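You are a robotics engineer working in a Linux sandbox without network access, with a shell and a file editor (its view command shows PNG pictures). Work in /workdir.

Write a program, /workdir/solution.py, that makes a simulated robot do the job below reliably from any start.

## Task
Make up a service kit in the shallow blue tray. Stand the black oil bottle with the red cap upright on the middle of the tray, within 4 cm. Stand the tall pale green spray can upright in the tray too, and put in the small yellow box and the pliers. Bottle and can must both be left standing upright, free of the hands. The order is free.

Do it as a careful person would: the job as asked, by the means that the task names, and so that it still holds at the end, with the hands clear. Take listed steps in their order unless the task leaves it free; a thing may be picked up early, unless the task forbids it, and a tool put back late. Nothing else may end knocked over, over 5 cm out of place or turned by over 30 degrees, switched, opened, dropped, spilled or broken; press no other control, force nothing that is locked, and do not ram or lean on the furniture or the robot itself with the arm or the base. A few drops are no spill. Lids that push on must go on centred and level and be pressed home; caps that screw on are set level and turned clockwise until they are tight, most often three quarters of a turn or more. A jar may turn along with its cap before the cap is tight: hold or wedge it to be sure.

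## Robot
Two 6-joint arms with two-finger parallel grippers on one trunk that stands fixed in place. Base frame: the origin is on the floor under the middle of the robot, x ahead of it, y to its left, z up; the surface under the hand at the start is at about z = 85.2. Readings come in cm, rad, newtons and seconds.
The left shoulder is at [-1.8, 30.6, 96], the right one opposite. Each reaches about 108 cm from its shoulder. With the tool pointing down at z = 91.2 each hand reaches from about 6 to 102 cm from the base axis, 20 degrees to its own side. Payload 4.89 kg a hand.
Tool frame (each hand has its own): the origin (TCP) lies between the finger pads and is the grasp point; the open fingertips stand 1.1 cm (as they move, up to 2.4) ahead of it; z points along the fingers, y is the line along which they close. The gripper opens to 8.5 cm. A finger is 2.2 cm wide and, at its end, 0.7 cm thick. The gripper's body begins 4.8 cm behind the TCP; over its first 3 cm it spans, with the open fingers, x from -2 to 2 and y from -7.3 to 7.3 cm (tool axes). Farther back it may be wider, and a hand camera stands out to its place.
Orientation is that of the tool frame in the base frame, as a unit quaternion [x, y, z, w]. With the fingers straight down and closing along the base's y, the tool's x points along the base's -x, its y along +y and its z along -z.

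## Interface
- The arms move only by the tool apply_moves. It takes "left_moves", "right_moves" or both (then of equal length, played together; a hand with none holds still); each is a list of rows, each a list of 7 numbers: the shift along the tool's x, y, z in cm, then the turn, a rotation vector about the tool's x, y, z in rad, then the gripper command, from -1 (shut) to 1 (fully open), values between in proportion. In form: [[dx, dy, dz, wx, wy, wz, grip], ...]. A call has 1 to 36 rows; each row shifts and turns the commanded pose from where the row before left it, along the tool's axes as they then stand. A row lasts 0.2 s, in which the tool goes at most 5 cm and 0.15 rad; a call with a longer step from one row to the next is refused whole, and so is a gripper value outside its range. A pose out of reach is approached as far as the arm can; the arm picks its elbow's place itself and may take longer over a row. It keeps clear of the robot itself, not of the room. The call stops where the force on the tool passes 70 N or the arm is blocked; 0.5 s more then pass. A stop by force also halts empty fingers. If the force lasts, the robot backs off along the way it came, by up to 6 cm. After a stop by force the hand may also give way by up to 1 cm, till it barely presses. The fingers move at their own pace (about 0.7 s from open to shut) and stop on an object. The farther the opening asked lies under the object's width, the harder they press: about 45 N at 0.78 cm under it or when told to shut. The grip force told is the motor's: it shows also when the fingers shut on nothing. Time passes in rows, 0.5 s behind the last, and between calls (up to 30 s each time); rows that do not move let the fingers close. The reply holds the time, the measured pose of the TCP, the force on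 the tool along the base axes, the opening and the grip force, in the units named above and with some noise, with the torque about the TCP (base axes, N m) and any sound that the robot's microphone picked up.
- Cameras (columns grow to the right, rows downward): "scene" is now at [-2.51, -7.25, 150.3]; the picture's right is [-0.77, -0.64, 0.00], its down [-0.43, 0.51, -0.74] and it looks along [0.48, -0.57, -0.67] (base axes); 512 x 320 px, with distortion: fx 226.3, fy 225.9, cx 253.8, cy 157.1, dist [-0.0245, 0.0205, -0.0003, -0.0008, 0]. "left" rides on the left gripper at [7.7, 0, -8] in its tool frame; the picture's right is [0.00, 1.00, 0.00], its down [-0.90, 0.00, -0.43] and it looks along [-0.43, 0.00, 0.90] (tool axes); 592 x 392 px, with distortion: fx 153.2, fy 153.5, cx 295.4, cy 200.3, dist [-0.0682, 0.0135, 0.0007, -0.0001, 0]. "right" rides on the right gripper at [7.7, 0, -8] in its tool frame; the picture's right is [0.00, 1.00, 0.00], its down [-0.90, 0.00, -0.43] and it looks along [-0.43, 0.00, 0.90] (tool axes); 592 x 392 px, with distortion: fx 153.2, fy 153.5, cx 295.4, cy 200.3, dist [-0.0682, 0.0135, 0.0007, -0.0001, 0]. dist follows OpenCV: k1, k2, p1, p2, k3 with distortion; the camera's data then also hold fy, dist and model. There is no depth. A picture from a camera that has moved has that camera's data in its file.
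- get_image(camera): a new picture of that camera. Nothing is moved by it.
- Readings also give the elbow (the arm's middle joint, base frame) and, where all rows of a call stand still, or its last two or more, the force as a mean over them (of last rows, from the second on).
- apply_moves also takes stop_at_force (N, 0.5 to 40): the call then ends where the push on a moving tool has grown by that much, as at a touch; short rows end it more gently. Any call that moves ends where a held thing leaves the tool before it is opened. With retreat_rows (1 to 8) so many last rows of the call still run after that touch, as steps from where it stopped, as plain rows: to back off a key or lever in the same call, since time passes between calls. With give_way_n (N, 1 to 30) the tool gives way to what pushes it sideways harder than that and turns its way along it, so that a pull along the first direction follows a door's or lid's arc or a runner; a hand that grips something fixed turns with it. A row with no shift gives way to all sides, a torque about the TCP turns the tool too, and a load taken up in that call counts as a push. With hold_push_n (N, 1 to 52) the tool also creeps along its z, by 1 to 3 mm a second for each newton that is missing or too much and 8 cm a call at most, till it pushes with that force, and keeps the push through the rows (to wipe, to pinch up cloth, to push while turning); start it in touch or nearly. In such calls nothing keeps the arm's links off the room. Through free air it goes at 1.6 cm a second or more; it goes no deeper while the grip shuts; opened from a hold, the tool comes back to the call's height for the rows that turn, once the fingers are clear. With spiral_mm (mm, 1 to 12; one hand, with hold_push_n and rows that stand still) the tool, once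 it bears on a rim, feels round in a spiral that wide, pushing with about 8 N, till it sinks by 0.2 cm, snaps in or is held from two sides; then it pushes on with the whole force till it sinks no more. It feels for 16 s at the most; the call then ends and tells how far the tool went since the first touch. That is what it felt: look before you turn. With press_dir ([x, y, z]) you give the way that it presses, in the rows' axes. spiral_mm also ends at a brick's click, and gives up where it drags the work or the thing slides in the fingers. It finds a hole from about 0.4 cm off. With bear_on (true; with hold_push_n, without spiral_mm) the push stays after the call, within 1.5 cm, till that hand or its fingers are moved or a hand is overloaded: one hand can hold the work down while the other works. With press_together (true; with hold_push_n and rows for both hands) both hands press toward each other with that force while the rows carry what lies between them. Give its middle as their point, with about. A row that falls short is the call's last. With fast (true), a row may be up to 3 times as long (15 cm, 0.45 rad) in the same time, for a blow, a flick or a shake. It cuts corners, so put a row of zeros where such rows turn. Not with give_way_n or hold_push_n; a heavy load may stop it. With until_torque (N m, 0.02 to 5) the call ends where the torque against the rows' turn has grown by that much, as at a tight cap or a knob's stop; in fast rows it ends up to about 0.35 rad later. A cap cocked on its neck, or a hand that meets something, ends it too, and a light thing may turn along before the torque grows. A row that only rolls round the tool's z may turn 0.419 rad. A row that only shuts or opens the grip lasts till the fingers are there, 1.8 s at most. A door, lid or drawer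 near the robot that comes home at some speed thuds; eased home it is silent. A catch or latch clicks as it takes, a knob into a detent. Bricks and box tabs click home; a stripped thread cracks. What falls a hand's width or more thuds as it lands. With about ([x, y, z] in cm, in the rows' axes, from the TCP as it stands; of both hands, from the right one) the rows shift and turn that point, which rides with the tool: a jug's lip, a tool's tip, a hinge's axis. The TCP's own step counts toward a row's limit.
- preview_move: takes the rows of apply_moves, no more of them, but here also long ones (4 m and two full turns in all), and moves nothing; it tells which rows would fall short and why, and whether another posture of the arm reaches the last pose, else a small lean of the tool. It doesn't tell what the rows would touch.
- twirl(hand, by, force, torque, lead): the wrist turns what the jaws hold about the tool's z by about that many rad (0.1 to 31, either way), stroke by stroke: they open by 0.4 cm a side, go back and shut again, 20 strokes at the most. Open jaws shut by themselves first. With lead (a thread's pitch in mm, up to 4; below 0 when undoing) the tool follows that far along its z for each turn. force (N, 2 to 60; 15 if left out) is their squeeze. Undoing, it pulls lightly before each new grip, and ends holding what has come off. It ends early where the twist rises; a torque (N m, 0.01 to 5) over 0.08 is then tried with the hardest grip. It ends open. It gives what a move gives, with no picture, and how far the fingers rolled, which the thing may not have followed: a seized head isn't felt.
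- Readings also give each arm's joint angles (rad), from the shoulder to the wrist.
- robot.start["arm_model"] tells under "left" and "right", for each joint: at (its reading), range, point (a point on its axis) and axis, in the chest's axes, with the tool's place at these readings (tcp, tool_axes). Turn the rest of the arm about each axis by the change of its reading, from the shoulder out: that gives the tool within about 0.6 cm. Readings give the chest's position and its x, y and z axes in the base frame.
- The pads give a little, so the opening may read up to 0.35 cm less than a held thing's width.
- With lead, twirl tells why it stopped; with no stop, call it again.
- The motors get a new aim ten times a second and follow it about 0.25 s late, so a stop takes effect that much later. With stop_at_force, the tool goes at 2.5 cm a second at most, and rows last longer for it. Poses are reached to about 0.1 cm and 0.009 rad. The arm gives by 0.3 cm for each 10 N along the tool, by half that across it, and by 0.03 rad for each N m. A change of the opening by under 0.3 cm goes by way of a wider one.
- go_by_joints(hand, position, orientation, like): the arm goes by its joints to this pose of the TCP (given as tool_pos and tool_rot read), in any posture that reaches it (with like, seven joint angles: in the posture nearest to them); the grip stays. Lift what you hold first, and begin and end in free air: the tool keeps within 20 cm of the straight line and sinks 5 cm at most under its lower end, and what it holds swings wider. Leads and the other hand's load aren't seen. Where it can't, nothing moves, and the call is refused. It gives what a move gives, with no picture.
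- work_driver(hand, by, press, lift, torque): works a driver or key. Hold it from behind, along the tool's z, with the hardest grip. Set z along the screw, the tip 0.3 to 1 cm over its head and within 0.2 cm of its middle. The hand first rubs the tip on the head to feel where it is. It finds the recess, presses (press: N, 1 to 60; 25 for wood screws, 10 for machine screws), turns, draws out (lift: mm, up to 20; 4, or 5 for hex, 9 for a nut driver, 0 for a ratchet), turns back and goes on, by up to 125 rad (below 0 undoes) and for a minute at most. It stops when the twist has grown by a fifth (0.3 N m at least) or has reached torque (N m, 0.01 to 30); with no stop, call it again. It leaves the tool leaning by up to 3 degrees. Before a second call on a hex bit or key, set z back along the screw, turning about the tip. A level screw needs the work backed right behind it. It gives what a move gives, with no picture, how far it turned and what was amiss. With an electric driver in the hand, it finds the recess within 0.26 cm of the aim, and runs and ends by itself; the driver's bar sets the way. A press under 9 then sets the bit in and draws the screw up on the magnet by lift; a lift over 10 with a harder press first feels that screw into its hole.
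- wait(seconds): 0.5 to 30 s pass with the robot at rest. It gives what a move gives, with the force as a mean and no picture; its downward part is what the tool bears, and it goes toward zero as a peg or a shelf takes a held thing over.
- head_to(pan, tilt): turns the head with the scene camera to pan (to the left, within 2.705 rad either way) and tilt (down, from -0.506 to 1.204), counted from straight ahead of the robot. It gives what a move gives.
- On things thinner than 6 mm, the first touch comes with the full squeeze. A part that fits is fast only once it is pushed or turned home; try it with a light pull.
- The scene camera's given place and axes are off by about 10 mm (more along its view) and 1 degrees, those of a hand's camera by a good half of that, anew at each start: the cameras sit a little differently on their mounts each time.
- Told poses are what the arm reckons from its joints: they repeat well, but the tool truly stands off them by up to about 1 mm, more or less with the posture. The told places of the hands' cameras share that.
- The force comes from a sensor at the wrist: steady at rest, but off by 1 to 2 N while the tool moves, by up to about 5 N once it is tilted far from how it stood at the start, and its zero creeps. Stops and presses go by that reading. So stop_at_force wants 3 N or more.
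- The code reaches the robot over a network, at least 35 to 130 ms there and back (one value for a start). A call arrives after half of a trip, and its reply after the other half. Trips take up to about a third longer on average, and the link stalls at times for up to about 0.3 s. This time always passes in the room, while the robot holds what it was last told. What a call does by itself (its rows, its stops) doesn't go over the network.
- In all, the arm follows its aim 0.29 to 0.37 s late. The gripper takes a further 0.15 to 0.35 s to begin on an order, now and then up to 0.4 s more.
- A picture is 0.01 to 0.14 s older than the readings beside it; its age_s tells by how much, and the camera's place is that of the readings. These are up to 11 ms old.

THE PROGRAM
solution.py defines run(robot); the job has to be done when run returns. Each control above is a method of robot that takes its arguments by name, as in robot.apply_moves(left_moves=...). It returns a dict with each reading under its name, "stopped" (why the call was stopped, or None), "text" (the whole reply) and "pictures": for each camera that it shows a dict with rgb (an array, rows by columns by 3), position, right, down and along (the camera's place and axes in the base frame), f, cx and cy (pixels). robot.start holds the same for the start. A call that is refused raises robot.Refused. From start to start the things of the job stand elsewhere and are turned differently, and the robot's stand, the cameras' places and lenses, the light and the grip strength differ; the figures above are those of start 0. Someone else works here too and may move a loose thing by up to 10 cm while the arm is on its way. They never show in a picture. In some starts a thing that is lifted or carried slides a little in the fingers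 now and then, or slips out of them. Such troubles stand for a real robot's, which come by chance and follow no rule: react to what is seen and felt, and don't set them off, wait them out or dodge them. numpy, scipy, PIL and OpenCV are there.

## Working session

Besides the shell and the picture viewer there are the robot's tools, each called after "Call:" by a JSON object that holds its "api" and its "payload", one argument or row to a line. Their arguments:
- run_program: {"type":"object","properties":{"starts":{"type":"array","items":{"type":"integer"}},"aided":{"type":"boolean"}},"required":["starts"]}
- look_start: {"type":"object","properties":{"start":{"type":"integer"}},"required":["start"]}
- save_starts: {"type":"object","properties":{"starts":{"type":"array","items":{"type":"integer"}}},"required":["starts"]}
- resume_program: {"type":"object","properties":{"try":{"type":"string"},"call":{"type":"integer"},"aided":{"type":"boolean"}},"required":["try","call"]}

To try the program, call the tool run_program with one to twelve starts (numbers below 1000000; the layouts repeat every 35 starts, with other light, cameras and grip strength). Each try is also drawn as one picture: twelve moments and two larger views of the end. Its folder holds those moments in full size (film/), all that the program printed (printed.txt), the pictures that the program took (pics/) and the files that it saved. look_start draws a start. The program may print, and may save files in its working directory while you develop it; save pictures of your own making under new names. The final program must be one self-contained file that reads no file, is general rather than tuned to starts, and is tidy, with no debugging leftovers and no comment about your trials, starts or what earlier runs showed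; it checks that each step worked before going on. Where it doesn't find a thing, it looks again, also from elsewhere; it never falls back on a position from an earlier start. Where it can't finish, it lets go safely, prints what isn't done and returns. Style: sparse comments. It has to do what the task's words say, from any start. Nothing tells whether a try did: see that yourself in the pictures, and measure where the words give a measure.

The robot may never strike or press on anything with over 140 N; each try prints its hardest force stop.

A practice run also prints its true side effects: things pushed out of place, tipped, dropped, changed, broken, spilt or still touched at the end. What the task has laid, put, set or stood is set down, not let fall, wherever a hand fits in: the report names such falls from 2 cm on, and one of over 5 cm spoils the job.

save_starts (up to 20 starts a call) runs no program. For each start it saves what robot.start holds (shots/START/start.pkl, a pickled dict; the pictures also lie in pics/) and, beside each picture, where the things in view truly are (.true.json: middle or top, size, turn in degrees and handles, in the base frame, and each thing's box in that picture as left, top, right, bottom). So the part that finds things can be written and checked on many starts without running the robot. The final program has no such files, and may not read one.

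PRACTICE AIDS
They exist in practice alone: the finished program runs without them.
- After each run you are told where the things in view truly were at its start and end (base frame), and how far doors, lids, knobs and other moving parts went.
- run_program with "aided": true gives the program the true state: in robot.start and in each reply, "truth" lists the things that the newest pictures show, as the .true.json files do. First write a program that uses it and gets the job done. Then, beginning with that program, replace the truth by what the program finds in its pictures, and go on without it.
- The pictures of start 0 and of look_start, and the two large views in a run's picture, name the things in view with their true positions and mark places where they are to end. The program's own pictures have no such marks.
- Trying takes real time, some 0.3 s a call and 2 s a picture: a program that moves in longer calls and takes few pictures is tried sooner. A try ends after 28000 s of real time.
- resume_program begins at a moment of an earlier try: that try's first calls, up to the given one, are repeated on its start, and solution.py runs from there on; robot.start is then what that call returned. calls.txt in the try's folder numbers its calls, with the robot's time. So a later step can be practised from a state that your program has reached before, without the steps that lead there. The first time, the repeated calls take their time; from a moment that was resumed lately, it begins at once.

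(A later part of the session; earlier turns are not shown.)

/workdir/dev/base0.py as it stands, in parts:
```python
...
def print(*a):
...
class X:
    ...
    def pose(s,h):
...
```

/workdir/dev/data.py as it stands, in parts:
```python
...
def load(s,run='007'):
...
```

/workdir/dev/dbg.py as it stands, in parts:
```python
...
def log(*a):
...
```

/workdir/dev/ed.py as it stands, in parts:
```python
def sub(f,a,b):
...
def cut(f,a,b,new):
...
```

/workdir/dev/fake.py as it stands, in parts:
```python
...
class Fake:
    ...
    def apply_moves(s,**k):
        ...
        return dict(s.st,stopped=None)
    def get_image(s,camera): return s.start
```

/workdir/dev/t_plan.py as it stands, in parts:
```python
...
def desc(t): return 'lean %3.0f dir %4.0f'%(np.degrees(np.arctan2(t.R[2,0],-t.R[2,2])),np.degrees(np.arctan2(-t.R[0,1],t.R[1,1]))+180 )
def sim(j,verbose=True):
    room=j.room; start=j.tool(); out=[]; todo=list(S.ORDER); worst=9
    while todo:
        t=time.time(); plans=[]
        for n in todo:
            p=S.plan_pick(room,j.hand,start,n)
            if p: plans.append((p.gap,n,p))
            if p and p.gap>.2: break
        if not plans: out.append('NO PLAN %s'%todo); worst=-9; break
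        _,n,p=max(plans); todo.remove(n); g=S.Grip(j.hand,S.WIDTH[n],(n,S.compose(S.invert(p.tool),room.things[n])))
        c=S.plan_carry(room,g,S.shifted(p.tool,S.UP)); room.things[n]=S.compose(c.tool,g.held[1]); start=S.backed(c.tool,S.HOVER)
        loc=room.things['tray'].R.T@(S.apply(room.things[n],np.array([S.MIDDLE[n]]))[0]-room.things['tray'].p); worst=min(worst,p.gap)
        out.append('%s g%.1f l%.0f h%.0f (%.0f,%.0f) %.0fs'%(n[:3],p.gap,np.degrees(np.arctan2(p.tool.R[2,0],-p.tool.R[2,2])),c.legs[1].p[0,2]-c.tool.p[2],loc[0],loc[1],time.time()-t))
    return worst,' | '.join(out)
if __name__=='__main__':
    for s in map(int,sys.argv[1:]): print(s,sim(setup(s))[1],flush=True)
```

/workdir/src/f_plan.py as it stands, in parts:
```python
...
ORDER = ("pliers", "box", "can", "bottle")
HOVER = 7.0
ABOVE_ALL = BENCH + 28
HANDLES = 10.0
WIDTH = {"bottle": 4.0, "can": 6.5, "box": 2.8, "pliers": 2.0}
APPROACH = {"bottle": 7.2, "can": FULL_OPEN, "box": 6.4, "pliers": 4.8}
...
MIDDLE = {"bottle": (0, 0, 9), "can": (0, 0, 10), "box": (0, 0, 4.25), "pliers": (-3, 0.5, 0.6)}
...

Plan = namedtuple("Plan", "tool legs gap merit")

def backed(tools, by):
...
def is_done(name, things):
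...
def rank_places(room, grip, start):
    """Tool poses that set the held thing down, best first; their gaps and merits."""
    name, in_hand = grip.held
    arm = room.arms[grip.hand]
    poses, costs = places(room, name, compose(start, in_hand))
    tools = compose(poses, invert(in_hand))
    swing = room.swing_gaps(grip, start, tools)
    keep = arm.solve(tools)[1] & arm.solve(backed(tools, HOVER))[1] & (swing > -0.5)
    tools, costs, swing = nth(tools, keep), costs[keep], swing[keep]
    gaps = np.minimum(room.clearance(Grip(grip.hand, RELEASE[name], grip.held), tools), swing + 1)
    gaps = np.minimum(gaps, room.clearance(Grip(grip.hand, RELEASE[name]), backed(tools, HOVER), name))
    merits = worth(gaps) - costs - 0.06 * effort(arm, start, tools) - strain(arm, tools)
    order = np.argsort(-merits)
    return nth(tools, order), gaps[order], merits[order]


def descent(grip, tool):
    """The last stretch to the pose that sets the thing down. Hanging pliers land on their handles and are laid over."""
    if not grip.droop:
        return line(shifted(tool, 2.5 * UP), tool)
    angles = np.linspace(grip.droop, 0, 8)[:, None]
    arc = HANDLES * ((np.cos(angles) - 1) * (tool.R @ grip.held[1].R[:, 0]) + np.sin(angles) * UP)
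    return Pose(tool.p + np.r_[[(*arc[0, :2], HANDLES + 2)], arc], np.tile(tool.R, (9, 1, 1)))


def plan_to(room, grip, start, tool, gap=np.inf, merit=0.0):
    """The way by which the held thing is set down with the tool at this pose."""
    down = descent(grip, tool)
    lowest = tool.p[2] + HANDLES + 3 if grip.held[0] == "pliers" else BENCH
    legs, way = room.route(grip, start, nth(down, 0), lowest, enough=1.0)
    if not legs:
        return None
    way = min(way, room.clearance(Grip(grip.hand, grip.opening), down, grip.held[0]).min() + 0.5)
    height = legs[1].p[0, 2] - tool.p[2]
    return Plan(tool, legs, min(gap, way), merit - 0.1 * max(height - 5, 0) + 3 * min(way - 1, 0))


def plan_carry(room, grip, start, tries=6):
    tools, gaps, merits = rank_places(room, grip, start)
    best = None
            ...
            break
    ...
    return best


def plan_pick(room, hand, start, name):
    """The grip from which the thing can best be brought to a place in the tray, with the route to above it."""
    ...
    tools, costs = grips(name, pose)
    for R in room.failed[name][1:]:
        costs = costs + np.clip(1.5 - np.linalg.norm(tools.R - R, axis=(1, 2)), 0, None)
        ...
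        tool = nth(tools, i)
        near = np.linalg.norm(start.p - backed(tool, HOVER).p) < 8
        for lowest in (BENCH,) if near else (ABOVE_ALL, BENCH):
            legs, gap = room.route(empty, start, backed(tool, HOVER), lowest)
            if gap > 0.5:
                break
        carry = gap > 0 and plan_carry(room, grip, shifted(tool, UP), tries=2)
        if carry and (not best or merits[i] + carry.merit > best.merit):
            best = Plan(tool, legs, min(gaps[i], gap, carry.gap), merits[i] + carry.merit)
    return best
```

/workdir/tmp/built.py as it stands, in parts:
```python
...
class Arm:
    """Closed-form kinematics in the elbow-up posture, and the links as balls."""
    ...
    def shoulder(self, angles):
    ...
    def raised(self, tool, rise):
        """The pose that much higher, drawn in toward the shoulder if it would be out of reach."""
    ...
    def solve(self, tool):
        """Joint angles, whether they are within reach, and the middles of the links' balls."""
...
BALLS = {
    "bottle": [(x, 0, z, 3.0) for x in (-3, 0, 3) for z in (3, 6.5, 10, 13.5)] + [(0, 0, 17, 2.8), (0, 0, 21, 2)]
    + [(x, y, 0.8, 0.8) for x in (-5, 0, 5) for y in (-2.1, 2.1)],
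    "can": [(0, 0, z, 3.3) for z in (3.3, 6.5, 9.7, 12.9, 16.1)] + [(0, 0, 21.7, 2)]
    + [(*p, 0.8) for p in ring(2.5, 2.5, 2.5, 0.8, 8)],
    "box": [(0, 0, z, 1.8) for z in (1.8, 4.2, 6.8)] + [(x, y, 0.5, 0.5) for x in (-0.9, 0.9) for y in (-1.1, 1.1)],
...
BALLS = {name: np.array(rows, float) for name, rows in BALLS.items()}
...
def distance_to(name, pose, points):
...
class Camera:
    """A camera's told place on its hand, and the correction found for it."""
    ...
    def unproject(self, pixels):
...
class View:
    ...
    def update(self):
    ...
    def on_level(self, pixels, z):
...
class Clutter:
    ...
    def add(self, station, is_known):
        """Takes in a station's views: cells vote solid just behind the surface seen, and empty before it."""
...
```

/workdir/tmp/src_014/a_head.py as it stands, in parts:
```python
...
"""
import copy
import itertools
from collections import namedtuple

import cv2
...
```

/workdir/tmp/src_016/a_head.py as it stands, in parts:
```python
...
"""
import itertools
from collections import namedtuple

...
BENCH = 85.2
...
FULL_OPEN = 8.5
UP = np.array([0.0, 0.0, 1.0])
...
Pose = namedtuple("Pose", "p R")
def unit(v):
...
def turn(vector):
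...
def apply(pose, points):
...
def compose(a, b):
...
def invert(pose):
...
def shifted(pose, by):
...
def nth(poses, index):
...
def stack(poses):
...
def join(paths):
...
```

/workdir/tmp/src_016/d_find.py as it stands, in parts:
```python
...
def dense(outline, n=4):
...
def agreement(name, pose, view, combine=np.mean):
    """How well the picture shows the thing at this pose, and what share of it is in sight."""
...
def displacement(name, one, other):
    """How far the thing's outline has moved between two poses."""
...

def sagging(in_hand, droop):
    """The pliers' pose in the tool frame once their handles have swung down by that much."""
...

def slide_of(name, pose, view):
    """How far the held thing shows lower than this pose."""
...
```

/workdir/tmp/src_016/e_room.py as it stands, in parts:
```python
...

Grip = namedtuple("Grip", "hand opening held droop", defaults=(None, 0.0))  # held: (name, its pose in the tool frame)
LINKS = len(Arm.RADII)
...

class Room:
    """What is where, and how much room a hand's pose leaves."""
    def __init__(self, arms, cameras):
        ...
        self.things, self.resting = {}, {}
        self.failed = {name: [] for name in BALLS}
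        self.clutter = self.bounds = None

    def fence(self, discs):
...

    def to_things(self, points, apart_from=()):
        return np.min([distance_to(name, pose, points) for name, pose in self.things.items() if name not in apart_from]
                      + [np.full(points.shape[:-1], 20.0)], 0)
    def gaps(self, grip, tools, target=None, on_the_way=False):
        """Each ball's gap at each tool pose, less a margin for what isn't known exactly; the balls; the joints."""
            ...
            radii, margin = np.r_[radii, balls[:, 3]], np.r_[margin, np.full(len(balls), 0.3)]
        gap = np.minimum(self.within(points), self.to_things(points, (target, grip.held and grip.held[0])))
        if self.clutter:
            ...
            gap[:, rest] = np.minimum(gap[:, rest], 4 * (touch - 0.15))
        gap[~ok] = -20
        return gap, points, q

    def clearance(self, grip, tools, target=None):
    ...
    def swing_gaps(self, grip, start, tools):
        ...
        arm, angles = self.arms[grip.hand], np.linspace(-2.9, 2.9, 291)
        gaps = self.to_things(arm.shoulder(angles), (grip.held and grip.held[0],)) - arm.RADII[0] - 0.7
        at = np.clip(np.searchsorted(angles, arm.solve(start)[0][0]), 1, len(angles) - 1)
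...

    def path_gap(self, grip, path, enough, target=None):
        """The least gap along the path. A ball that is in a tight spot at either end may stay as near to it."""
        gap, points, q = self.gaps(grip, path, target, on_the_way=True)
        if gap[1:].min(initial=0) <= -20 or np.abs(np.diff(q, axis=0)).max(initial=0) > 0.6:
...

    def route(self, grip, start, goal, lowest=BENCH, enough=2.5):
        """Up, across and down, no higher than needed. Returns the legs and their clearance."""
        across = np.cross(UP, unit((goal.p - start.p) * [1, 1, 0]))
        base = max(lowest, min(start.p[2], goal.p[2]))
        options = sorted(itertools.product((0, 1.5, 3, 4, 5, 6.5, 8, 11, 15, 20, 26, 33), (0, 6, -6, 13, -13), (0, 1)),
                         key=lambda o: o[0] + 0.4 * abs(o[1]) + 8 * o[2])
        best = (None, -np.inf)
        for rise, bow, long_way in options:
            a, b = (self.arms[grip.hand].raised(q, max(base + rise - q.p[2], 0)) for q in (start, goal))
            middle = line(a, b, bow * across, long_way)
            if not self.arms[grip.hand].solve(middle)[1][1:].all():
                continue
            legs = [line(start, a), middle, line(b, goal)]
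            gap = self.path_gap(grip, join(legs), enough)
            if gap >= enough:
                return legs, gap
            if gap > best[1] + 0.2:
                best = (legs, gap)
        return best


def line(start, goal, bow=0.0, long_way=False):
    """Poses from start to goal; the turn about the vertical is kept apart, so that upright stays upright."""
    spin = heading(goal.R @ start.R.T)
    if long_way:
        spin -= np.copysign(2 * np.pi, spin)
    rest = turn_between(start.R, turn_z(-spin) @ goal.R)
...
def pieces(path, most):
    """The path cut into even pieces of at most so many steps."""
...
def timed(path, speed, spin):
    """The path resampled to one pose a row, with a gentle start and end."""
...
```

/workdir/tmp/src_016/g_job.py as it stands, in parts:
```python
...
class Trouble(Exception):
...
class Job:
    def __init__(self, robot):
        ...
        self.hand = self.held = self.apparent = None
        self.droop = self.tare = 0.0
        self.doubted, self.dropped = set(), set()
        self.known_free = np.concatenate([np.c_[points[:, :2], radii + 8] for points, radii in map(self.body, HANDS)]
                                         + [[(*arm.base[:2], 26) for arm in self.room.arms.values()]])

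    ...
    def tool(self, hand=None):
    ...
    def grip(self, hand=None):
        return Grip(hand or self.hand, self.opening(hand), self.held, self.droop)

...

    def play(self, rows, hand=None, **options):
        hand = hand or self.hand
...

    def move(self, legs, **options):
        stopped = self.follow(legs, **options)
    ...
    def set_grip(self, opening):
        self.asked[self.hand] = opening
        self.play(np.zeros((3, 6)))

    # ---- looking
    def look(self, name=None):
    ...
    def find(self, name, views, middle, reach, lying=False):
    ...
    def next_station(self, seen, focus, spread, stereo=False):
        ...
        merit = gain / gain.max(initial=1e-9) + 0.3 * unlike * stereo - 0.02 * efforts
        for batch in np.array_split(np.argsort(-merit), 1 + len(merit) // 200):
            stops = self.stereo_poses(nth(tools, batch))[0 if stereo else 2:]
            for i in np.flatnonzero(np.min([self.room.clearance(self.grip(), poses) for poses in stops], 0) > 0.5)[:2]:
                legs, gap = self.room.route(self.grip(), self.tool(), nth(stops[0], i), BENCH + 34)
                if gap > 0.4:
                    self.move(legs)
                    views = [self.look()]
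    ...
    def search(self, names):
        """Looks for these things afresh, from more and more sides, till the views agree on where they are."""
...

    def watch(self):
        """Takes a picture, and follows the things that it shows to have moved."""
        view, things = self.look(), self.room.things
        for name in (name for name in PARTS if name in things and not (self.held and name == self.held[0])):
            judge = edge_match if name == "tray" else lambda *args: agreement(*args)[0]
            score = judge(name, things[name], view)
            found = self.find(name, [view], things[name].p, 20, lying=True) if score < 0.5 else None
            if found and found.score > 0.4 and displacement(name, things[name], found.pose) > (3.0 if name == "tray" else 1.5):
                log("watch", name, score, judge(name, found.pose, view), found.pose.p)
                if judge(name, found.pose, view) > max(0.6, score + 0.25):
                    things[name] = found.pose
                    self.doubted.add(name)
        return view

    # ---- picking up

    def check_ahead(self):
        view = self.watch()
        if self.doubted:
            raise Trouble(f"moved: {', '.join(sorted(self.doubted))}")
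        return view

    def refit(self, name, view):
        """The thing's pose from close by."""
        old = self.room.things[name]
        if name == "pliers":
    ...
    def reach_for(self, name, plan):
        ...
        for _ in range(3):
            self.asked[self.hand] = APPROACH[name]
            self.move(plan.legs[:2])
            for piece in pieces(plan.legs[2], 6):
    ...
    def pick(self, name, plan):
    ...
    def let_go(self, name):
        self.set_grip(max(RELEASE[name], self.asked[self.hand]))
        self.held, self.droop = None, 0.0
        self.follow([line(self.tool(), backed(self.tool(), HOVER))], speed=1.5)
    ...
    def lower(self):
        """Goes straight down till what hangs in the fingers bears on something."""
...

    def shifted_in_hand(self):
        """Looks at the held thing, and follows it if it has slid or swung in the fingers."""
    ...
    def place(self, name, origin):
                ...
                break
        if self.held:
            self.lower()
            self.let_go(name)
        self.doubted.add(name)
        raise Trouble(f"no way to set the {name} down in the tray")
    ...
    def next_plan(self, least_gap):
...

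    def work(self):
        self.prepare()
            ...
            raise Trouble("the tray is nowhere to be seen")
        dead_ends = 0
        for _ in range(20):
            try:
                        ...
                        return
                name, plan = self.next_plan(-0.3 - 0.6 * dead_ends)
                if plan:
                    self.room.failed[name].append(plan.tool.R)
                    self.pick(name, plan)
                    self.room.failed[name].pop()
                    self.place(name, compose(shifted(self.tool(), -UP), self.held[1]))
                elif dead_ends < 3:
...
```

Call:
{"api": "run_program", "payload": {
  "starts": [18,15,24],
  "aided": true
}}

```text
start 18: the program ran to its end; ended at 19 s after 12 calls; force stops 0; side effects: none; picture: runs/019_start18/film.png
truly, at the start (base frame, cm): motor oil bottle middle [42.6, -21.3, 96.3], turned 177.0 degrees; blue tray top [34.0, -48.3, 85.6], turned 92.0 degrees; parts cleaner can middle [53.6, -69.3, 95.7], turned -4.0 degrees; yellow spark plug box middle [33.5, -18.7, 89.4], turned -95.0 degrees; blue parts tray middle [34.0, -48.3, 87.1], turned 92.0 degrees; blue pliers middle [66.6, -63.0, 85.7], turned 179.0 degrees; lid middle [42.6, -21.3, 106.7], turned 177.0 degrees; sliding vice jaw middle [63.0, -19.3, 96.0], slid to 0.8 (shut 0.0, open 8.0); vice handle middle [61.6, -10.0, 86.3], turned to 576.0 degrees (shut 0.0, open 5760.0); spray button middle [53.6, -69.3, 107.6], slid to -0.0 (shut 0.0, open 0.3); oily rag middle [59.1, -46.2, 89.5], turned 130.0 degrees
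truly, at the end (base frame, cm): motor oil bottle middle [42.6, -21.3, 96.3], turned 177.0 degrees; blue tray top [34.0, -48.3, 85.6], turned 92.0 degrees; parts cleaner can middle [53.6, -69.3, 95.7], turned -4.0 degrees; yellow spark plug box middle [33.5, -18.7, 89.4], turned -95.0 degrees; blue parts tray middle [34.0, -48.3, 87.1], turned 92.0 degrees; blue pliers middle [66.6, -63.0, 85.7], turned 179.0 degrees; lid middle [42.6, -21.3, 106.7], turned 177.0 degrees
truly, parts that move: sliding vice jaw slides from 0 (shut) to 80 (open) mm: 8 at the start, 8 to 8 on the way, 8 at the end; vice handle turns from 0 (shut) to 5760 (open) degrees: 576 at the start, 576 to 576 on the way, 576 at the end; spray button slides from 0 (shut) to 3 (open) mm: -0 at the start, -0 to -0 on the way, -0 at the end

start 15: the program ran to its end; ended at 17 s after 12 calls; force stops 0; side effects: none; picture: runs/019_start15/film.png
truly, at the start (base frame, cm): motor oil bottle middle [61.4, 13.6, 96.3], turned -80.0 degrees; blue tray top [89.8, -2.5, 85.6], turned 178.0 degrees; parts cleaner can middle [107.9, 38.3, 95.7], turned 116.0 degrees; yellow spark plug box middle [65.6, -1.4, 89.4], turned 105.0 degrees; blue parts tray middle [89.8, -2.5, 87.1], turned 178.0 degrees; lid middle [61.4, 13.6, 106.7], turned -80.0 degrees; sliding vice jaw middle [59.3, 28.0, 96.0], slid to 0.8 (shut 0.0, open 8.0); vice handle middle [50.0, 26.6, 86.3], turned to 576.0 degrees (shut 0.0, open 5760.0); torn carton flap middle [65.0, 54.7, 90.9], turned -180.0 degrees; oily rag middle [86.2, 24.1, 89.5], turned -140.0 degrees
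truly, at the end (base frame, cm): motor oil bottle middle [61.4, 13.6, 96.3], turned -80.0 degrees; blue tray top [89.8, -2.5, 85.6], turned 178.0 degrees; parts cleaner can middle [107.9, 38.3, 95.7], turned 116.0 degrees; yellow spark plug box middle [65.6, -1.4, 89.4], turned 105.0 degrees; blue parts tray middle [89.8, -2.5, 87.1], turned 178.0 degrees; blue pliers middle [90.0, 38.0, 85.7], turned -90.0 degrees; lid middle [61.4, 13.6, 106.7], turned -80.0 degrees; sliding vice jaw middle [59.3, 28.0, 96.0], slid to 0.8 (shut 0.0, open 8.0); vice handle middle [50.0, 26.6, 86.3], turned to 576.0 degrees (shut 0.0, open 5760.0)
truly, parts that move: sliding vice jaw slides from 0 (shut) to 80 (open) mm: 8 at the start, 8 to 8 on the way, 8 at the end; vice handle turns from 0 (shut) to 5760 (open) degrees: 576 at the start, 576 to 576 on the way, 576 at the end

start 24: the program ran to its end; ended at 19 s after 12 calls; force stops 0; side effects: none; picture: runs/019_start24/film.png
truly, at the start (base frame, cm): motor oil bottle middle [66.0, 25.0, 96.3], turned 180.0 degrees; blue tray top [84.6, 7.5, 85.6], turned -178.0 degrees; parts cleaner can middle [100.6, 36.9, 95.7], turned -153.0 degrees; yellow spark plug box middle [58.8, 4.0, 89.4], turned -103.0 degrees; blue parts tray middle [84.6, 7.5, 87.1], turned -178.0 degrees; blue pliers middle [90.0, 48.0, 85.7], turned -90.0 degrees; lid middle [66.0, 25.0, 106.7], turned 180.0 degrees; sliding vice jaw middle [59.3, 38.0, 96.0], slid to 0.8 (shut 0.0, open 8.0); vice handle middle [50.0, 36.6, 86.3], turned to 576.0 degrees (shut 0.0, open 5760.0); torn carton flap middle [65.0, 64.7, 90.9], turned 180.0 degrees
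truly, at the end (base frame, cm): motor oil bottle middle [66.0, 25.0, 96.3], turned 180.0 degrees; blue tray top [84.6, 7.5, 85.6], turned -178.0 degrees; parts cleaner can middle [100.6, 36.9, 95.7], turned -153.0 degrees; yellow spark plug box middle [58.8, 4.0, 89.4], turned -103.0 degrees; blue parts tray middle [84.6, 7.5, 87.1], turned -178.0 degrees; blue pliers middle [90.0, 48.0, 85.7], turned -90.0 degrees; lid middle [66.0, 25.0, 106.7], turned 180.0 degrees; sliding vice jaw middle [59.3, 38.0, 96.0], slid to 0.8 (shut 0.0, open 8.0); vice handle middle [50.0, 36.6, 86.3], turned to 576.0 degrees (shut 0.0, open 5760.0)
truly, parts that move: sliding vice jaw slides from 0 (shut) to 80 (open) mm: 8 at the start, 8 to 8 on the way, 8 at the end; vice handle turns from 0 (shut) to 5760 (open) degrees: 576 at the start, 576 to 576 on the way, 576 at the end
```

```bash
cd /workdir && python -c "
import cv2,numpy as np
im=np.vstack([cv2.imread('runs/019_start%d/round.png'%s) for s in (18,15,24)]); im=(255*(im/255.)**.7).astype('uint8'); cv2.imwrite('v/m.png',cv2.resize(im,None,fx=.8,fy=.8,interpolation=cv2.INTER_AREA))"
```

```text
(no output)
```

View /workdir/v/m.png

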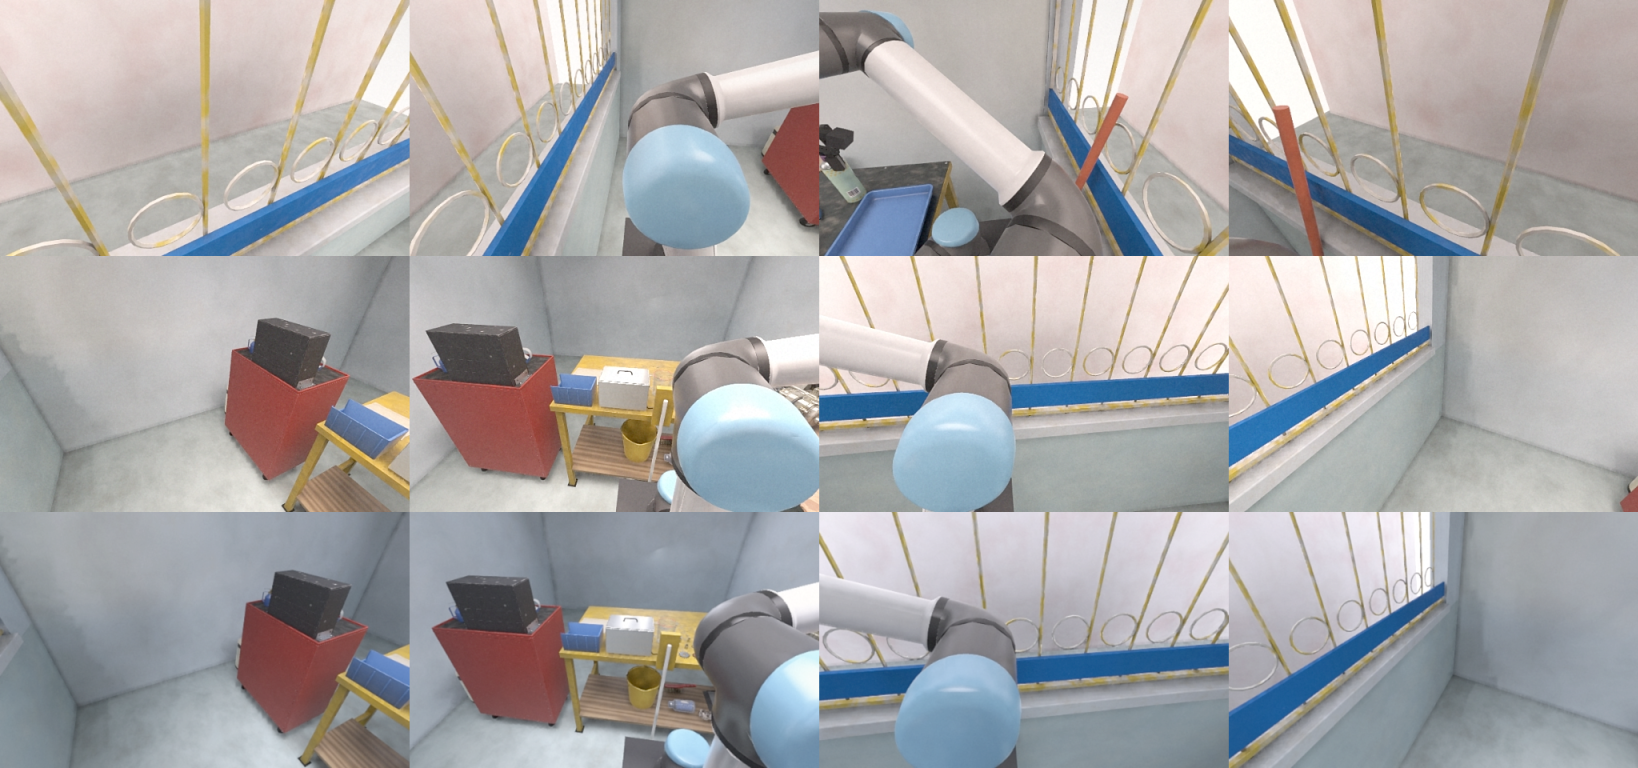

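```bash
cd /workdir/dev && python - <<'E'
from t_run import *
def view(s,k):
    D=pickle.load(open(f'/workdir/runs/019_start{s}/shots.pkl','rb')); p=[x for x in D['shots'] if x['cam']=='scene'][-4:][k]; return S.View(S.Camera(p),p)
def px(x,y,k,row): return np.array([x/.8-512*k,y/.8-320*row])
v=view(24,3); print('wall foot, start 24',v.on_level(np.array([px(1400,735,3,2),px(1444,685,3,2),px(1365,765,3,2)]),0).round())
v=view(15,3); print('wall foot, start 15',v.on_level(np.array([px(1400,470,3,1),px(1440,420,3,1)]),0).round())
# top of the pole from two pans
a,b=view(18,2),view(18,3)
for v,u in ((a,px(1122,97,2,0)),(b,px(1282,108,3,0))):
    r=v.camera.unproject(u)@v.pose.R.T; print(v.pose.p.round(),[(v.pose.p+r*(x-v.pose.p[0])/r[0]).round() for x in(-30,-35,-40,-45)])
v=a
for u in (px(1085,185,2,0),): r=v.camera.unproject(u)@v.pose.R.T; print([(v.pose.p+r*(x-v.pose.p[0])/r[0]).round() for x in(-25,-30,-35,-40)])
import glob
E=np.array([pickle.load(open(f,'rb'))['right_elbow']+pickle.load(open(f,'rb'))['left_elbow'] for f in glob.glob('/workdir/shots/*/start.pkl')]); print(np.sort(E[:,0])[:6],np.sort(E[:,3])[:4])
E
```

```text
wall foot, start 24 [[ -90.  -68.    0.]
 [-159.  -56.    0.]
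 [ -59.  -78.    0.]]
wall foot, start 15 [[ -95.  -72.    0.]
 [-168.  -65.    0.]]
[-10. -10. 152.] [array([-30., -37., 140.]), array([-35., -44., 137.]), array([-40., -51., 134.]), array([-45., -57., 130.])]
[-18.  -4. 152.] [array([-30., -32., 141.]), array([-35., -44., 136.]), array([-40., -55., 132.]), array([-45., -66., 127.])]
[array([-25., -34., 123.]), array([-30., -41., 114.]), array([-35., -49., 104.]), array([-40., -57.,  95.])]
[-20.09 -19.61 -19.01 -13.71 -13.62 -13.6 ] [1.71 2.62 8.   8.  ]
```

```bash
cd /workdir/dev && python - <<'E'
from ed import *
sub('src/a_head.py','import itertools\n','import copy\nimport itertools\nimport re\n')
# ---- finding
cut('src/d_find.py','def sagging(','def slide_of(','')
# ---- room
cut('src/e_room.py','Grip = namedtuple','class Room:','''# held: the thing's name and its pose in the tool frame; hang: how far held pliers hang down
Grip = namedtuple("Grip", "hand opening held hang", defaults=(None, 0.0))
LINKS = len(Arm.RADII)


def load_balls(held, on_the_way):
    """The held thing's balls in the tool frame. On the way, the pliers may swing down and creep at any time."""
    name, in_hand = held
    points = BALLS[name][:, :3]
    if name == "pliers" and on_the_way:
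        R = turn(np.outer(np.linspace(0, 1.5, 4), unit(np.cross(UP, in_hand.R[:, 0]))))
        in_hand, points = Pose(in_hand.p + 0.6 * in_hand.R[:, 2], R @ in_hand.R), points * [1.2, 1, 0]
    points = apply(in_hand, points).reshape(-1, 3)
    return np.c_[points, np.resize(BALLS[name][:, 3], len(points))]


''')
sub('src/e_room.py','''        self.failed = {name: [] for name in BALLS}
        self.clutter = self.bounds = None
''','''        self.tried, self.barred = {name: [] for name in BALLS}, []
        self.clutter = self.bounds = None

    def having(self, name, pose):
        """The same room with the thing at that pose, or without it."""
        other = copy.copy(self)
        other.things = {n: p for n, p in {**self.things, name: pose}.items() if p}
        return other
''')
sub('src/e_room.py','''    def to_things(self, points, apart_from=()):
        return np.min([distance_to(name, pose, points) for name, pose in self.things.items() if name not in apart_from]''','''    def to_things(self, points, apart_from=None):
        return np.min([distance_to(name, pose, points) for name, pose in self.things.items() if name != apart_from]''')
sub('src/e_room.py','self.to_things(points, (target, grip.held and grip.held[0]))','self.to_things(points, target)')
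sub('src/e_room.py','self.to_things(arm.shoulder(angles), (grip.held and grip.held[0],))','self.to_things(arm.shoulder(angles))')
sub('src/e_room.py','''        gap[~ok] = -20
''','''        for posture in self.barred:
            gap[:, LINKS - 1] = np.minimum(gap[:, LINKS - 1], 15 * np.linalg.norm(q - posture, axis=1) - 4)
        gap[~ok] = -20
''')
cut('src/e_room.py','    def route(','def line(','''    def route(self, grip, start, goal, lowest=BENCH, enough=2.5):
        """Up, across and down, no higher than is worth it. Returns the legs and their clearance."""
        across = np.cross(UP, unit((goal.p - start.p) * [1, 1, 0]))
        base = max(lowest, min(start.p[2], goal.p[2]))
        options = itertools.product((0, 1.5, 3, 4, 5, 6.5, 8, 11, 15, 20, 26, 33), (0, 6, -6, 13, -13), (0, 1))
        best, best_merit = (None, -np.inf), -np.inf
        for cost, rise, bow, long_way in sorted((0.05 * (o[0] + 0.4 * abs(o[1]) + 8 * o[2]), *o) for o in options):
            if enough - cost < best_merit:
                break
            a, b = (self.arms[grip.hand].raised(q, max(base + rise - q.p[2], 0)) for q in (start, goal))
            middle = line(a, b, bow * across, long_way)
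            if self.arms[grip.hand].solve(middle)[1][1:].all():
                legs = [line(start, a), middle, line(b, goal)]
                gap = self.path_gap(grip, join(legs), enough)
                merit = min(gap, enough) + 2 * min(gap - 0.5, 0) - cost
                if merit > best_merit:
                    best, best_merit = (legs, gap), merit
        return best

    def high_route(self, grip, start, goal, height):
        """A route at that height if there is a clear one, else at any."""
        legs, gap = self.route(grip, start, goal, height)
        return (legs, gap) if gap > 0.5 else self.route(grip, start, goal)


''')
sub('src/e_room.py','def path_gap(self, grip, path, enough, target=None):','def path_gap(self, grip, path, enough):')
sub('src/e_room.py','self.gaps(grip, path, target, on_the_way=True)','self.gaps(grip, path, on_the_way=True)')
# ---- plan
sub('src/f_plan.py','HANDLES = 10.0\n','OVER_HANDLES = 13.0\n')
sub('src/f_plan.py','"tool legs gap merit")','"tool legs gap merit carry", defaults=(None,))')
sub('src/f_plan.py','''    name, in_hand = grip.held
    arm = room.arms[grip.hand]
''','''    name, in_hand = grip.held
    room, arm = room.having(name, None), room.arms[grip.hand]
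''')
sub('src/f_plan.py','backed(tools, HOVER), name))\n    merits','backed(tools, HOVER)))\n    merits')
cut('src/f_plan.py','def descent(','def plan_carry(','''def descent(grip, tool):
    """The last stretch to the pose that sets the thing down. Hanging pliers land on their handles and are laid over."""
    name, in_hand = grip.held
    if name != "pliers":
        return line(shifted(tool, 2.5 * UP), tool)
    angles = np.linspace(0, 0.9, 5)[:, None]
    arc = grip.hang * ((1.1 * np.sin(angles) - 0.52) * (tool.R @ in_hand.R[:, 0]) + np.cos(angles) * UP)
    points = dense(np.r_[[(*arc[0, :2], OVER_HANDLES)], arc, [np.zeros(3)]])[:-3]
    return Pose(tool.p + points, np.tile(tool.R, (len(points), 1, 1)))


def plan_to(room, grip, start, tool, gap=np.inf, merit=0.0):
    """The way by which the held thing is set down with the tool at this pose."""
    room, down = room.having(grip.held[0], None), descent(grip, tool)
    legs, way = room.route(grip, start, nth(down, 0), down.p[0, 2], enough=1.0)
    if not legs:
        return None
    way = min(way, room.clearance(grip, down).min() + 0.5)
    height = legs[1].p[0, 2] - tool.p[2]
    return Plan(tool, legs, min(gap, way), merit - 0.1 * max(height - 5, 0) + 3 * min(way - 1, 0))


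''')
sub('src/f_plan.py','room.failed[name][1:]','room.tried[name][1:]')
cut('src/f_plan.py','        near = np.linalg.norm(start.p','','''        near = np.linalg.norm(start.p - backed(tool, HOVER).p) < 8
        legs, gap = room.high_route(empty, start, backed(tool, HOVER), BENCH if near else ABOVE_ALL)
        carry = gap > -1 and plan_carry(room, grip, shifted(tool, UP), tries=2)
        if carry:
            plan = Plan(tool, legs, min(gaps[i], gap, carry.gap), merits[i] + carry.merit + 5 * min(gap - 0.5, 0), carry)
            best = plan if not best or plan.merit > best.merit else best
    return best


def plan_order(room, hand, start, names, least_gap, bound=np.inf):
    """The least lack of room with which these things can go in one after the other, the first of them, and its plan."""
    best = min(bound, 5.0 * len(names)), None, None
    for name in names:
        plan = best[0] > 0.2 and plan_pick(room, hand, start, name)
        lack = max(0.2 - plan.gap, 0) if plan and plan.gap > least_gap else np.inf
        if lack < best[0] - 0.2:
            after = room.having(name, compose(compose(plan.carry.tool, invert(plan.tool)), room.things[name]))
            others = [other for other in names if other != name]
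            lack += plan_order(after, hand, backed(plan.carry.tool, HOVER), others, least_gap, best[0] - lack)[0]
        if lack < best[0] - 0.2:
            best = lack, name, plan
    return best
''')
# ---- job
f='src/g_job.py'
sub(f,'self.droop = self.tare = 0.0','self.hang = self.tare = 0.0')
sub(f,'[[(*arm.base[:2], 26) for arm in self.room.arms.values()]])','[[(*(arm.base - 14 * arm.mirror)[:2], 19) for arm in self.room.arms.values()]])')
sub(f,'self.held, self.droop)','self.held, self.hang)')
cut(f,'    def play(','    def move(','''    def rows(self, poses, hand):
        """The rows that lead from where the tool is through these poses."""
        steps = compose(invert(join([stack([self.tool(hand)]), nth(poses, slice(-1))])), poses)
        grip = np.full(len(poses.p), 2 * self.asked[hand] / FULL_OPEN - 1)
        return {f"{hand}_moves": np.c_[steps.p, Rotation.from_matrix(steps.R).as_rotvec(), grip].tolist()}

    def is_refused(self, legs):
        """Asks the robot whether it can follow the legs. A posture that it can't take is avoided from then on."""
        path = join(legs)
        path = nth(path, np.linspace(0, len(path.p) - 1, min(len(path.p), 36)).round().astype(int))
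        short = self.robot.preview_move(**self.rows(path, self.hand)).get(f"{self.hand} hand would fall short")
        if short:
            log("REFUSED", short)
            self.room.barred.append(self.room.arms[self.hand].solve(path)[0][int(re.search(r"\\d+", short)[0]) - 1])
        return bool(short)

    def follow(self, legs, speed=4.0, spin=0.13, hand=None, **options):
        """Moves along the legs. Returns why it was stopped, if it was."""
        hand, calls = hand or self.hand, [[]]
        for leg in legs:
            for piece in pieces(leg, len(leg.p) * 24 / (len(timed(leg, speed, spin).p) + 1)):
                poses = timed(piece, speed, spin)
                if len(calls[-1]) + len(poses.p) > 36:
                    calls.append([])
                calls[-1] += [nth(poses, i) for i in range(len(poses.p))]
        for call in filter(None, calls):
            self.state.update(self.robot.apply_moves(**self.rows(stack(call), hand), **options))
            if self.state["stopped"]:
                return self.state["stopped"]
            if np.linalg.norm(self.tool(hand).p - call[-1].p) > 1.5:
                return "the arm fell short"
        return None

''')
sub(f,'''        self.play(np.zeros((3, 6)))
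''','''        self.state.update(self.robot.apply_moves(**{f"{self.hand}_moves": [[0.0] * 6 + [2 * opening / FULL_OPEN - 1]] * 3}))
''')
sub(f,'''        for batch in np.array_split(np.argsort(-merit), 1 + len(merit) // 200):''','''        for n, batch in enumerate(np.array_split(np.argsort(-merit), 1 + len(merit) // 200)):''')
sub(f,'''                legs, gap = self.room.route(self.grip(), self.tool(), nth(stops[0], i), BENCH + 34)
                if gap > 0.4:
''','''                route = self.room.high_route if self.room.clutter else self.room.route
                legs, gap = route(self.grip(), self.tool(), nth(stops[0], i), BENCH + 34)
                if gap > max(0.4 - 0.3 * n, -2) and not self.is_refused(legs + [stack([nth(poses, i) for poses in stops])]):
''')
cut(f,'    def watch(','    def refit(','''    def watch(self):
        """Takes a picture and follows the things that it shows to have moved. Returns it, and whether any had."""
        view, things, moved = self.look(), self.room.things, False
        for name in (name for name in PARTS if name in things and not (self.held and name == self.held[0])):
            judge = edge_match if name == "tray" else lambda *args: agreement(*args)[0]
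            score = judge(name, things[name], view)
            if score > 0.5 or agreement(name, things[name], view)[1] < 0.3:
                continue
            found = self.find(name, [view], things[name].p, 13, lying=True)
            if found and found.score > 0.4 and displacement(name, things[name], found.pose) > (3.0 if name == "tray" else 1.5):
                log("watch", name, score, judge(name, found.pose, view), found.pose.p)
                if judge(name, found.pose, view) > max(0.6, score + 0.25):
                    things[name], moved = found.pose, True
                    self.doubted.add(name)
        return view, moved

    # ---- picking up

    def check_ahead(self):
        view, moved = self.watch()
        if moved:
            raise Trouble("something has moved")
        return view

''')
sub(f,'''            self.asked[self.hand] = APPROACH[name]
''','''            if self.is_refused(plan.legs + [line(backed(plan.tool, HOVER), plan.tool)]):
                break
            self.asked[self.hand] = APPROACH[name]
''')
sub(f,'self.held, self.droop = None, 0.0','self.held, self.hang = None, 0.0')
cut(f,'    def shifted_in_hand(','    def work(','''    def has_changed(self):
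        """Looks whether the held thing has slid in the fingers or another one has moved, and follows it."""
        (name, in_hand), tool, (view, moved) = self.held, self.tool(), self.watch()
        if name == "pliers":
            return moved
        slide = slide_of(name, compose(tool, self.apparent), view) * -UP @ tool.R
        self.held, self.apparent = (name, shifted(in_hand, slide)), shifted(self.apparent, slide)
        return moved or slide.any()

    def set_down(self, plan, early):
        """Carries out the plan and lets go. False if something changed on the way, or the touch came too early."""
        name, down = self.held[0], descent(self.grip(), plan.tool)
        log("carry", plan.gap, plan.tool.p, plan.legs[1].p[0, 2] - plan.tool.p[2])
        if self.is_refused(plan.legs + [down, line(plan.tool, backed(plan.tool, HOVER))]):
            return False
        for piece in (piece for leg in plan.legs for piece in pieces(leg, 9)):
            stopped = self.carry([piece], speed=2.5, spin=0.1)
            if self.has_changed() or stopped:
                return False
        down = join([down, stack([shifted(plan.tool, -3.5 * UP)])])
        self.carry([down], speed=0.4 if name == "pliers" else 0.25, stop_at_force=8 if self.hang else 4)
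        log("down", self.tool().p - plan.tool.p)
        height = self.tool().p[2] - plan.tool.p[2]
        if height > early:
            self.hang = max(self.hang, height + 0.4) if name == "pliers" else 0.0
            self.carry([line(self.tool(), shifted(self.tool(), 1.5 * UP))], speed=1.0)
            return False
        self.room.things[name] = compose(plan.tool, self.held[1])
        self.dropped.discard(name)
        self.let_go(name)
        self.watch()
        return True

    def place(self, name, origin):
        """Sets the held thing down in the tray, or else back where it came from."""
        for attempt in range(12):
            self.has_changed()
            plan = attempt < 9 and plan_carry(self.room, self.grip(), self.tool())
            if not plan or plan.gap < -2:
                plan = plan_to(self.room, self.grip(), self.tool(), compose(origin, invert(self.held[1])))
            if not plan or plan.gap < -2:
                break
            if self.set_down(plan, 0.8 if attempt < 2 else 2.8):
                return
        self.abandon()
        raise Trouble(f"no way to set the {name} down in the tray")

    def abandon(self):
        """Sets what is in the hand down on whatever is below."""
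        self.doubted.add(self.held[0])
        self.dropped.add(self.held[0])
        self.lower()
        self.let_go(self.held[0])

    # ---- the whole

    def undone(self):
        return [name for name in ORDER if name in self.dropped or not is_done(name, self.room.things)]

''')
sub(f,'''                name, plan = self.next_plan(-0.3 - 0.6 * dead_ends)
                if plan:
                    self.room.failed[name].append(plan.tool.R)
                    self.pick(name, plan)
                    self.room.failed[name].pop()
''','''                names = sorted(set(self.undone()) & set(room.things), key=lambda n: (len(room.tried[n]) // 3, ORDER.index(n)))
                lack, name, plan = plan_order(room, self.hand, self.tool(), names, -1.0 - 0.4 * dead_ends)
                log("options", lack, name, plan and plan.gap, plan and plan.tool.R[:, 2])
                if plan:
                    room.tried[name].append(plan.tool.R)
                    self.pick(name, plan)
''')
sub(f,'        dead_ends = 0\n','        room, dead_ends = self.room, 0\n')
sub(f,'''        if self.held:
            self.lower()
            self.let_go(self.held[0])
        if self.hand:''','''        if self.held:
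            self.abandon()
        if self.hand:''')
sub('dev/fake.py',"    def get_image(","    def preview_move(s,**k): return {}\n    def get_image(")
cut('dev/t_plan.py','def sim(','if __name__','''def sim(j,verbose=True):
    room=j.room; start=j.tool(); out=[]; todo=list(S.ORDER); worst=9
    while todo:
        t=time.time(); lack,n,p=S.plan_order(room,j.hand,start,todo,-1.0)
        if not p: out.append('NO PLAN %s'%todo); worst=-9; break
        todo.remove(n); g=S.Grip(j.hand,S.WIDTH[n],(n,S.compose(S.invert(p.tool),room.things[n])))
        c=S.plan_carry(room,g,S.shifted(p.tool,S.UP)); room.things[n]=S.compose(c.tool,g.held[1]); start=S.backed(c.tool,S.HOVER)
        loc=room.things['tray'].R.T@(S.apply(room.things[n],np.array([S.MIDDLE[n]]))[0]-room.things['tray'].p); worst=min(worst,p.gap)
        out.append('%s g%.1f l%.0f h%.0f (%.0f,%.0f) %.0fs'%(n[:3],p.gap,np.degrees(np.arctan2(p.tool.R[2,0],-p.tool.R[2,2])),c.legs[1].p[0,2]-c.tool.p[2],loc[0],loc[1],time.time()-t))
    return worst,' | '.join(out)
''')
E
head -20 t_find.py; cd .. ; python dev/mk.py; cd dev; (python t_plan.py $(seq 0 17) > ../tmp/p1.txt 2>&1 &) ; python t_plan.py $(seq 18 34) > ../tmp/p2.txt 2>&1; sleep 20; cat ../tmp/p1.txt ../tmp/p2.txt
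```

```text
from lib import *
fix=pickle.load(open('/workdir/tmp/fix.pkl','rb'))
N={'tray':'blue parts tray','bottle':'motor oil bottle','can':'parts cleaner can','box':'yellow spark plug box'}
PER={'tray':180,'bottle':180,'can':1e-3,'box':90,'pliers':360}
def pliers_pose(t,off=126):
    p=S.standing(*t['centre'][:2],np.radians(t['yaw'])); return S.compose(p,S.Pose(np.array([-.8,3.3,0]),S.turn_z(np.radians(off))))
def true_poses(T):
    P={n:S.standing(*T[k]['centre'][:2],np.radians(T[k]['yaw'])) for n,k in N.items() if k in T}
    if 'blue pliers' in T: P['pliers']=pliers_pose(T['blue pliers'])
    return P
def err(n,r,P):
    if r is None: return '%s NONE'%n
    return '%s %.2f %3.0f° s%.2f%s'%(n,np.linalg.norm((r.pose.p-P[n].p)[:2]),S.wrap(np.degrees(S.heading(r.pose.R)-S.heading(P[n].R)),PER[n]),r.score,'' if r.pose.R[2,2]>.9 else ' LYING')
level=lambda p: S.BENCH+0*p[...,0]
if __name__=='__main__':
  for s in SET:
    D=load(s); cam,V,T,mid=views_of(D,fix[s]); P=true_poses(T); out=[]
    for n in N:
        t=time.time(); r=S.locate(n,V,level,lambda p:np.linalg.norm((p-mid)[:2])<60); out.append(err(n,r,P)+' %.1fs'%(time.time()-t))
    t=time.time(); r=S.locate_pliers(V,level,mid,45); out.append(err('pliers',r,P)+' %.1fs'%(time.time()-t))
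1619 lines
0 pli g0.8 l-24 h20 (9,-0) 10s | box g1.7 l-15 h6 (13,5) 7s | can g1.8 l55 h6 (-12,-5) 4s | bot g1.2 l-30 h6 (0,0) 1s
1 pli g1.0 l0 h20 (10,0) 13s | box g1.8 l45 h6 (-13,-5) 10s | can g0.9 l55 h10 (-14,2) 5s | bot g1.2 l-30 h6 (0,0) 1s
2 pli g1.0 l8 h20 (12,-0) 11s | box g1.1 l-45 h6 (-12,-7) 7s | can g1.0 l65 h10 (-14,0) 4s | bot g1.2 l-45 h6 (0,0) 1s
3 pli g1.0 l0 h20 (10,0) 11s | box g1.2 l45 h6 (-13,-5) 10s | can g1.7 l55 h10 (-12,2) 4s | bot g1.2 l-30 h6 (0,0) 1s
4 pli g1.0 l0 h20 (10,0) 13s | box g1.5 l0 h6 (13,-5) 9s | can g1.8 l65 h6 (-12,-5) 4s | bot g1.2 l30 h6 (0,0) 1s
5 pli g0.9 l-8 h18 (-11,0) 14s | box g1.3 l0 h6 (13,-0) 11s | can g0.5 l55 h6 (10,5) 8s | bot g1.8 l0 h6 (0,0) 0s
6 pli g1.4 l8 h17 (12,-0) 9s | box g0.9 l45 h6 (-12,-7) 8s | can g0.6 l55 h10 (-14,-0) 5s | bot g1.2 l30 h6 (0,-0) 1s
7 box g1.0 l45 h6 (-13,-5) 44s | can g1.1 l55 h10 (-13,2) 24s | pli g1.2 l8 h18 (10,0) 4s | bot g1.2 l-30 h6 (0,0) 1s
8 pli g1.0 l-24 h20 (10,0) 8s | box g1.1 l-15 h6 (13,7) 5s | can g1.8 l55 h6 (-12,-5) 3s | bot g1.2 l30 h6 (0,0) 1s
9 pli g1.0 l0 h17 (-10,0) 17s | box g1.0 l30 h6 (14,2) 18s | can g1.2 l55 h6 (12,-5) 6s | bot g1.8 l15 h6 (0,0) 0s
10 pli g1.9 l16 h24 (10,0) 18s | box g1.1 l45 h6 (-13,-3) 8s | can g1.7 l65 h10 (-12,5) 6s | bot g1.2 l30 h6 (0,0) 1s
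11 pli g1.0 l0 h20 (10,0) 12s | box g1.5 l0 h6 (13,-5) 8s | can g1.0 l65 h6 (-12,-5) 5s | bot g1.2 l30 h6 (0,0) 2s
12 pli g0.5 l16 h21 (10,0) 11s | box g1.1 l45 h6 (15,5) 6s | can g1.8 l65 h6 (-12,-5) 3s | bot g1.2 l30 h6 (0,0) 1s
13 pli g1.0 l-16 h20 (10,0) 7s | box g0.3 l0 h6 (13,5) 5s | can g1.8 l55 h6 (-12,-5) 3s | bot g0.9 l30 h6 (0,0) 1s
14 pli g0.8 l8 h20 (12,-0) 12s | box g1.8 l45 h6 (-12,2) 9s | can g1.8 l55 h6 (-12,-5) 3s | bot g1.2 l30 h6 (0,0) 1s
18 pli g0.3 l-32 h18 (10,3) 11s | box g0.3 l-30 h6 (15,7) 7s | can g1.4 l65 h6 (-12,-5) 4s | bot g1.2 l15 h6 (0,0) 1s
19 pli g1.0 l0 h20 (-10,0) 14s | box g1.8 l45 h6 (12,-5) 9s | can g1.8 l55 h6 (12,5) 3s | bot g1.2 l15 h6 (0,0) 1s
20 pli g0.9 l16 h20 (10,0) 14s | box g0.8 l-45 h6 (-13,-3) 11s | can g1.3 l65 h10 (-12,5) 6s | bot g1.2 l30 h6 (0,0) 1s
21 box g1.0 l45 h6 (-13,-5) 5s | pli g1.4 l8 h17 (10,0) 4s | can g0.9 l55 h10 (-14,3) 3s | bot g1.2 l30 h6 (0,0) 1s
22 pli g1.0 l0 h20 (10,0) 10s | box g1.8 l45 h6 (-13,-5) 8s | can g1.7 l55 h10 (-12,2) 5s | bot g1.2 l-30 h6 (0,0) 1s
23 pli g1.0 l0 h20 (10,0) 12s | box g1.1 l-15 h6 (15,-5) 9s | can g1.8 l55 h6 (-12,-5) 4s | bot g1.2 l30 h6 (0,0) 1s
24 pli g1.0 l-16 h20 (12,2) 11s | box g1.1 l0 h6 (15,-2) 8s | can g1.8 l55 h6 (-12,-5) 2s | bot g1.2 l15 h6 (-0,-0) 0s
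25 pli g1.0 l-16 h20 (10,0) 9s | box g1.0 l-15 h6 (13,7) 6s | can g1.8 l55 h6 (-12,-5) 3s | bot g1.2 l30 h6 (0,0) 0s
26 pli g1.0 l16 h20 (10,0) 9s | box g1.5 l-15 h6 (13,-5) 7s | can g1.8 l55 h6 (-12,-5) 4s | bot g1.0 l30 h6 (0,0) 1s
27 pli g1.0 l0 h20 (10,0) 10s | box g0.9 l-15 h6 (15,-5) 7s | can g1.8 l55 h6 (-12,-5) 5s | bot g1.2 l30 h6 (0,0) 2s
28 box g1.0 l30 h6 (-12,5) 13s | pli g1.4 l0 h17 (11,-0) 11s | can g1.8 l55 h6 (-12,-5) 7s | bot g1.8 l0 h6 (0,0) 0s
29 pli g1.4 l0 h21 (10,0) 12s | box g1.8 l30 h6 (-12,5) 8s | can g1.8 l55 h6 (-12,-5) 4s | bot g1.2 l0 h6 (0,0) 1s
30 pli g0.3 l16 h21 (-11,-0) 19s | box g0.1 l15 h6 (13,-3) 24s | can g1.8 l65 h6 (12,5) 8s | bot g1.2 l0 h6 (0,0) 1s
31 pli g1.0 l-8 h21 (10,-0) 22s | box g1.0 l15 h6 (-13,2) 16s | can g1.8 l55 h6 (-12,-5) 10s | bot g1.2 l15 h6 (0,0) 1s
32 box g1.0 l15 h6 (12,5) 27s | can g1.8 l65 h6 (-12,-5) 14s | pli g0.5 l8 h21 (9,-5) 8s | bot g1.2 l30 h6 (0,0) 1s
33 box g1.0 l15 h6 (14,-3) 16s | pli g1.0 l0 h18 (-11,-0) 12s | can g1.6 l55 h6 (12,5) 9s | bot g1.2 l0 h6 (0,0) 1s
34 can g1.1 l65 h6 (-12,-5) 29s | pli g1.4 l8 h17 (12,-0) 8s | bot g1.0 l30 h6 (0,0) 7s | box g0.4 l0 h6 (15,-7) 4s
```

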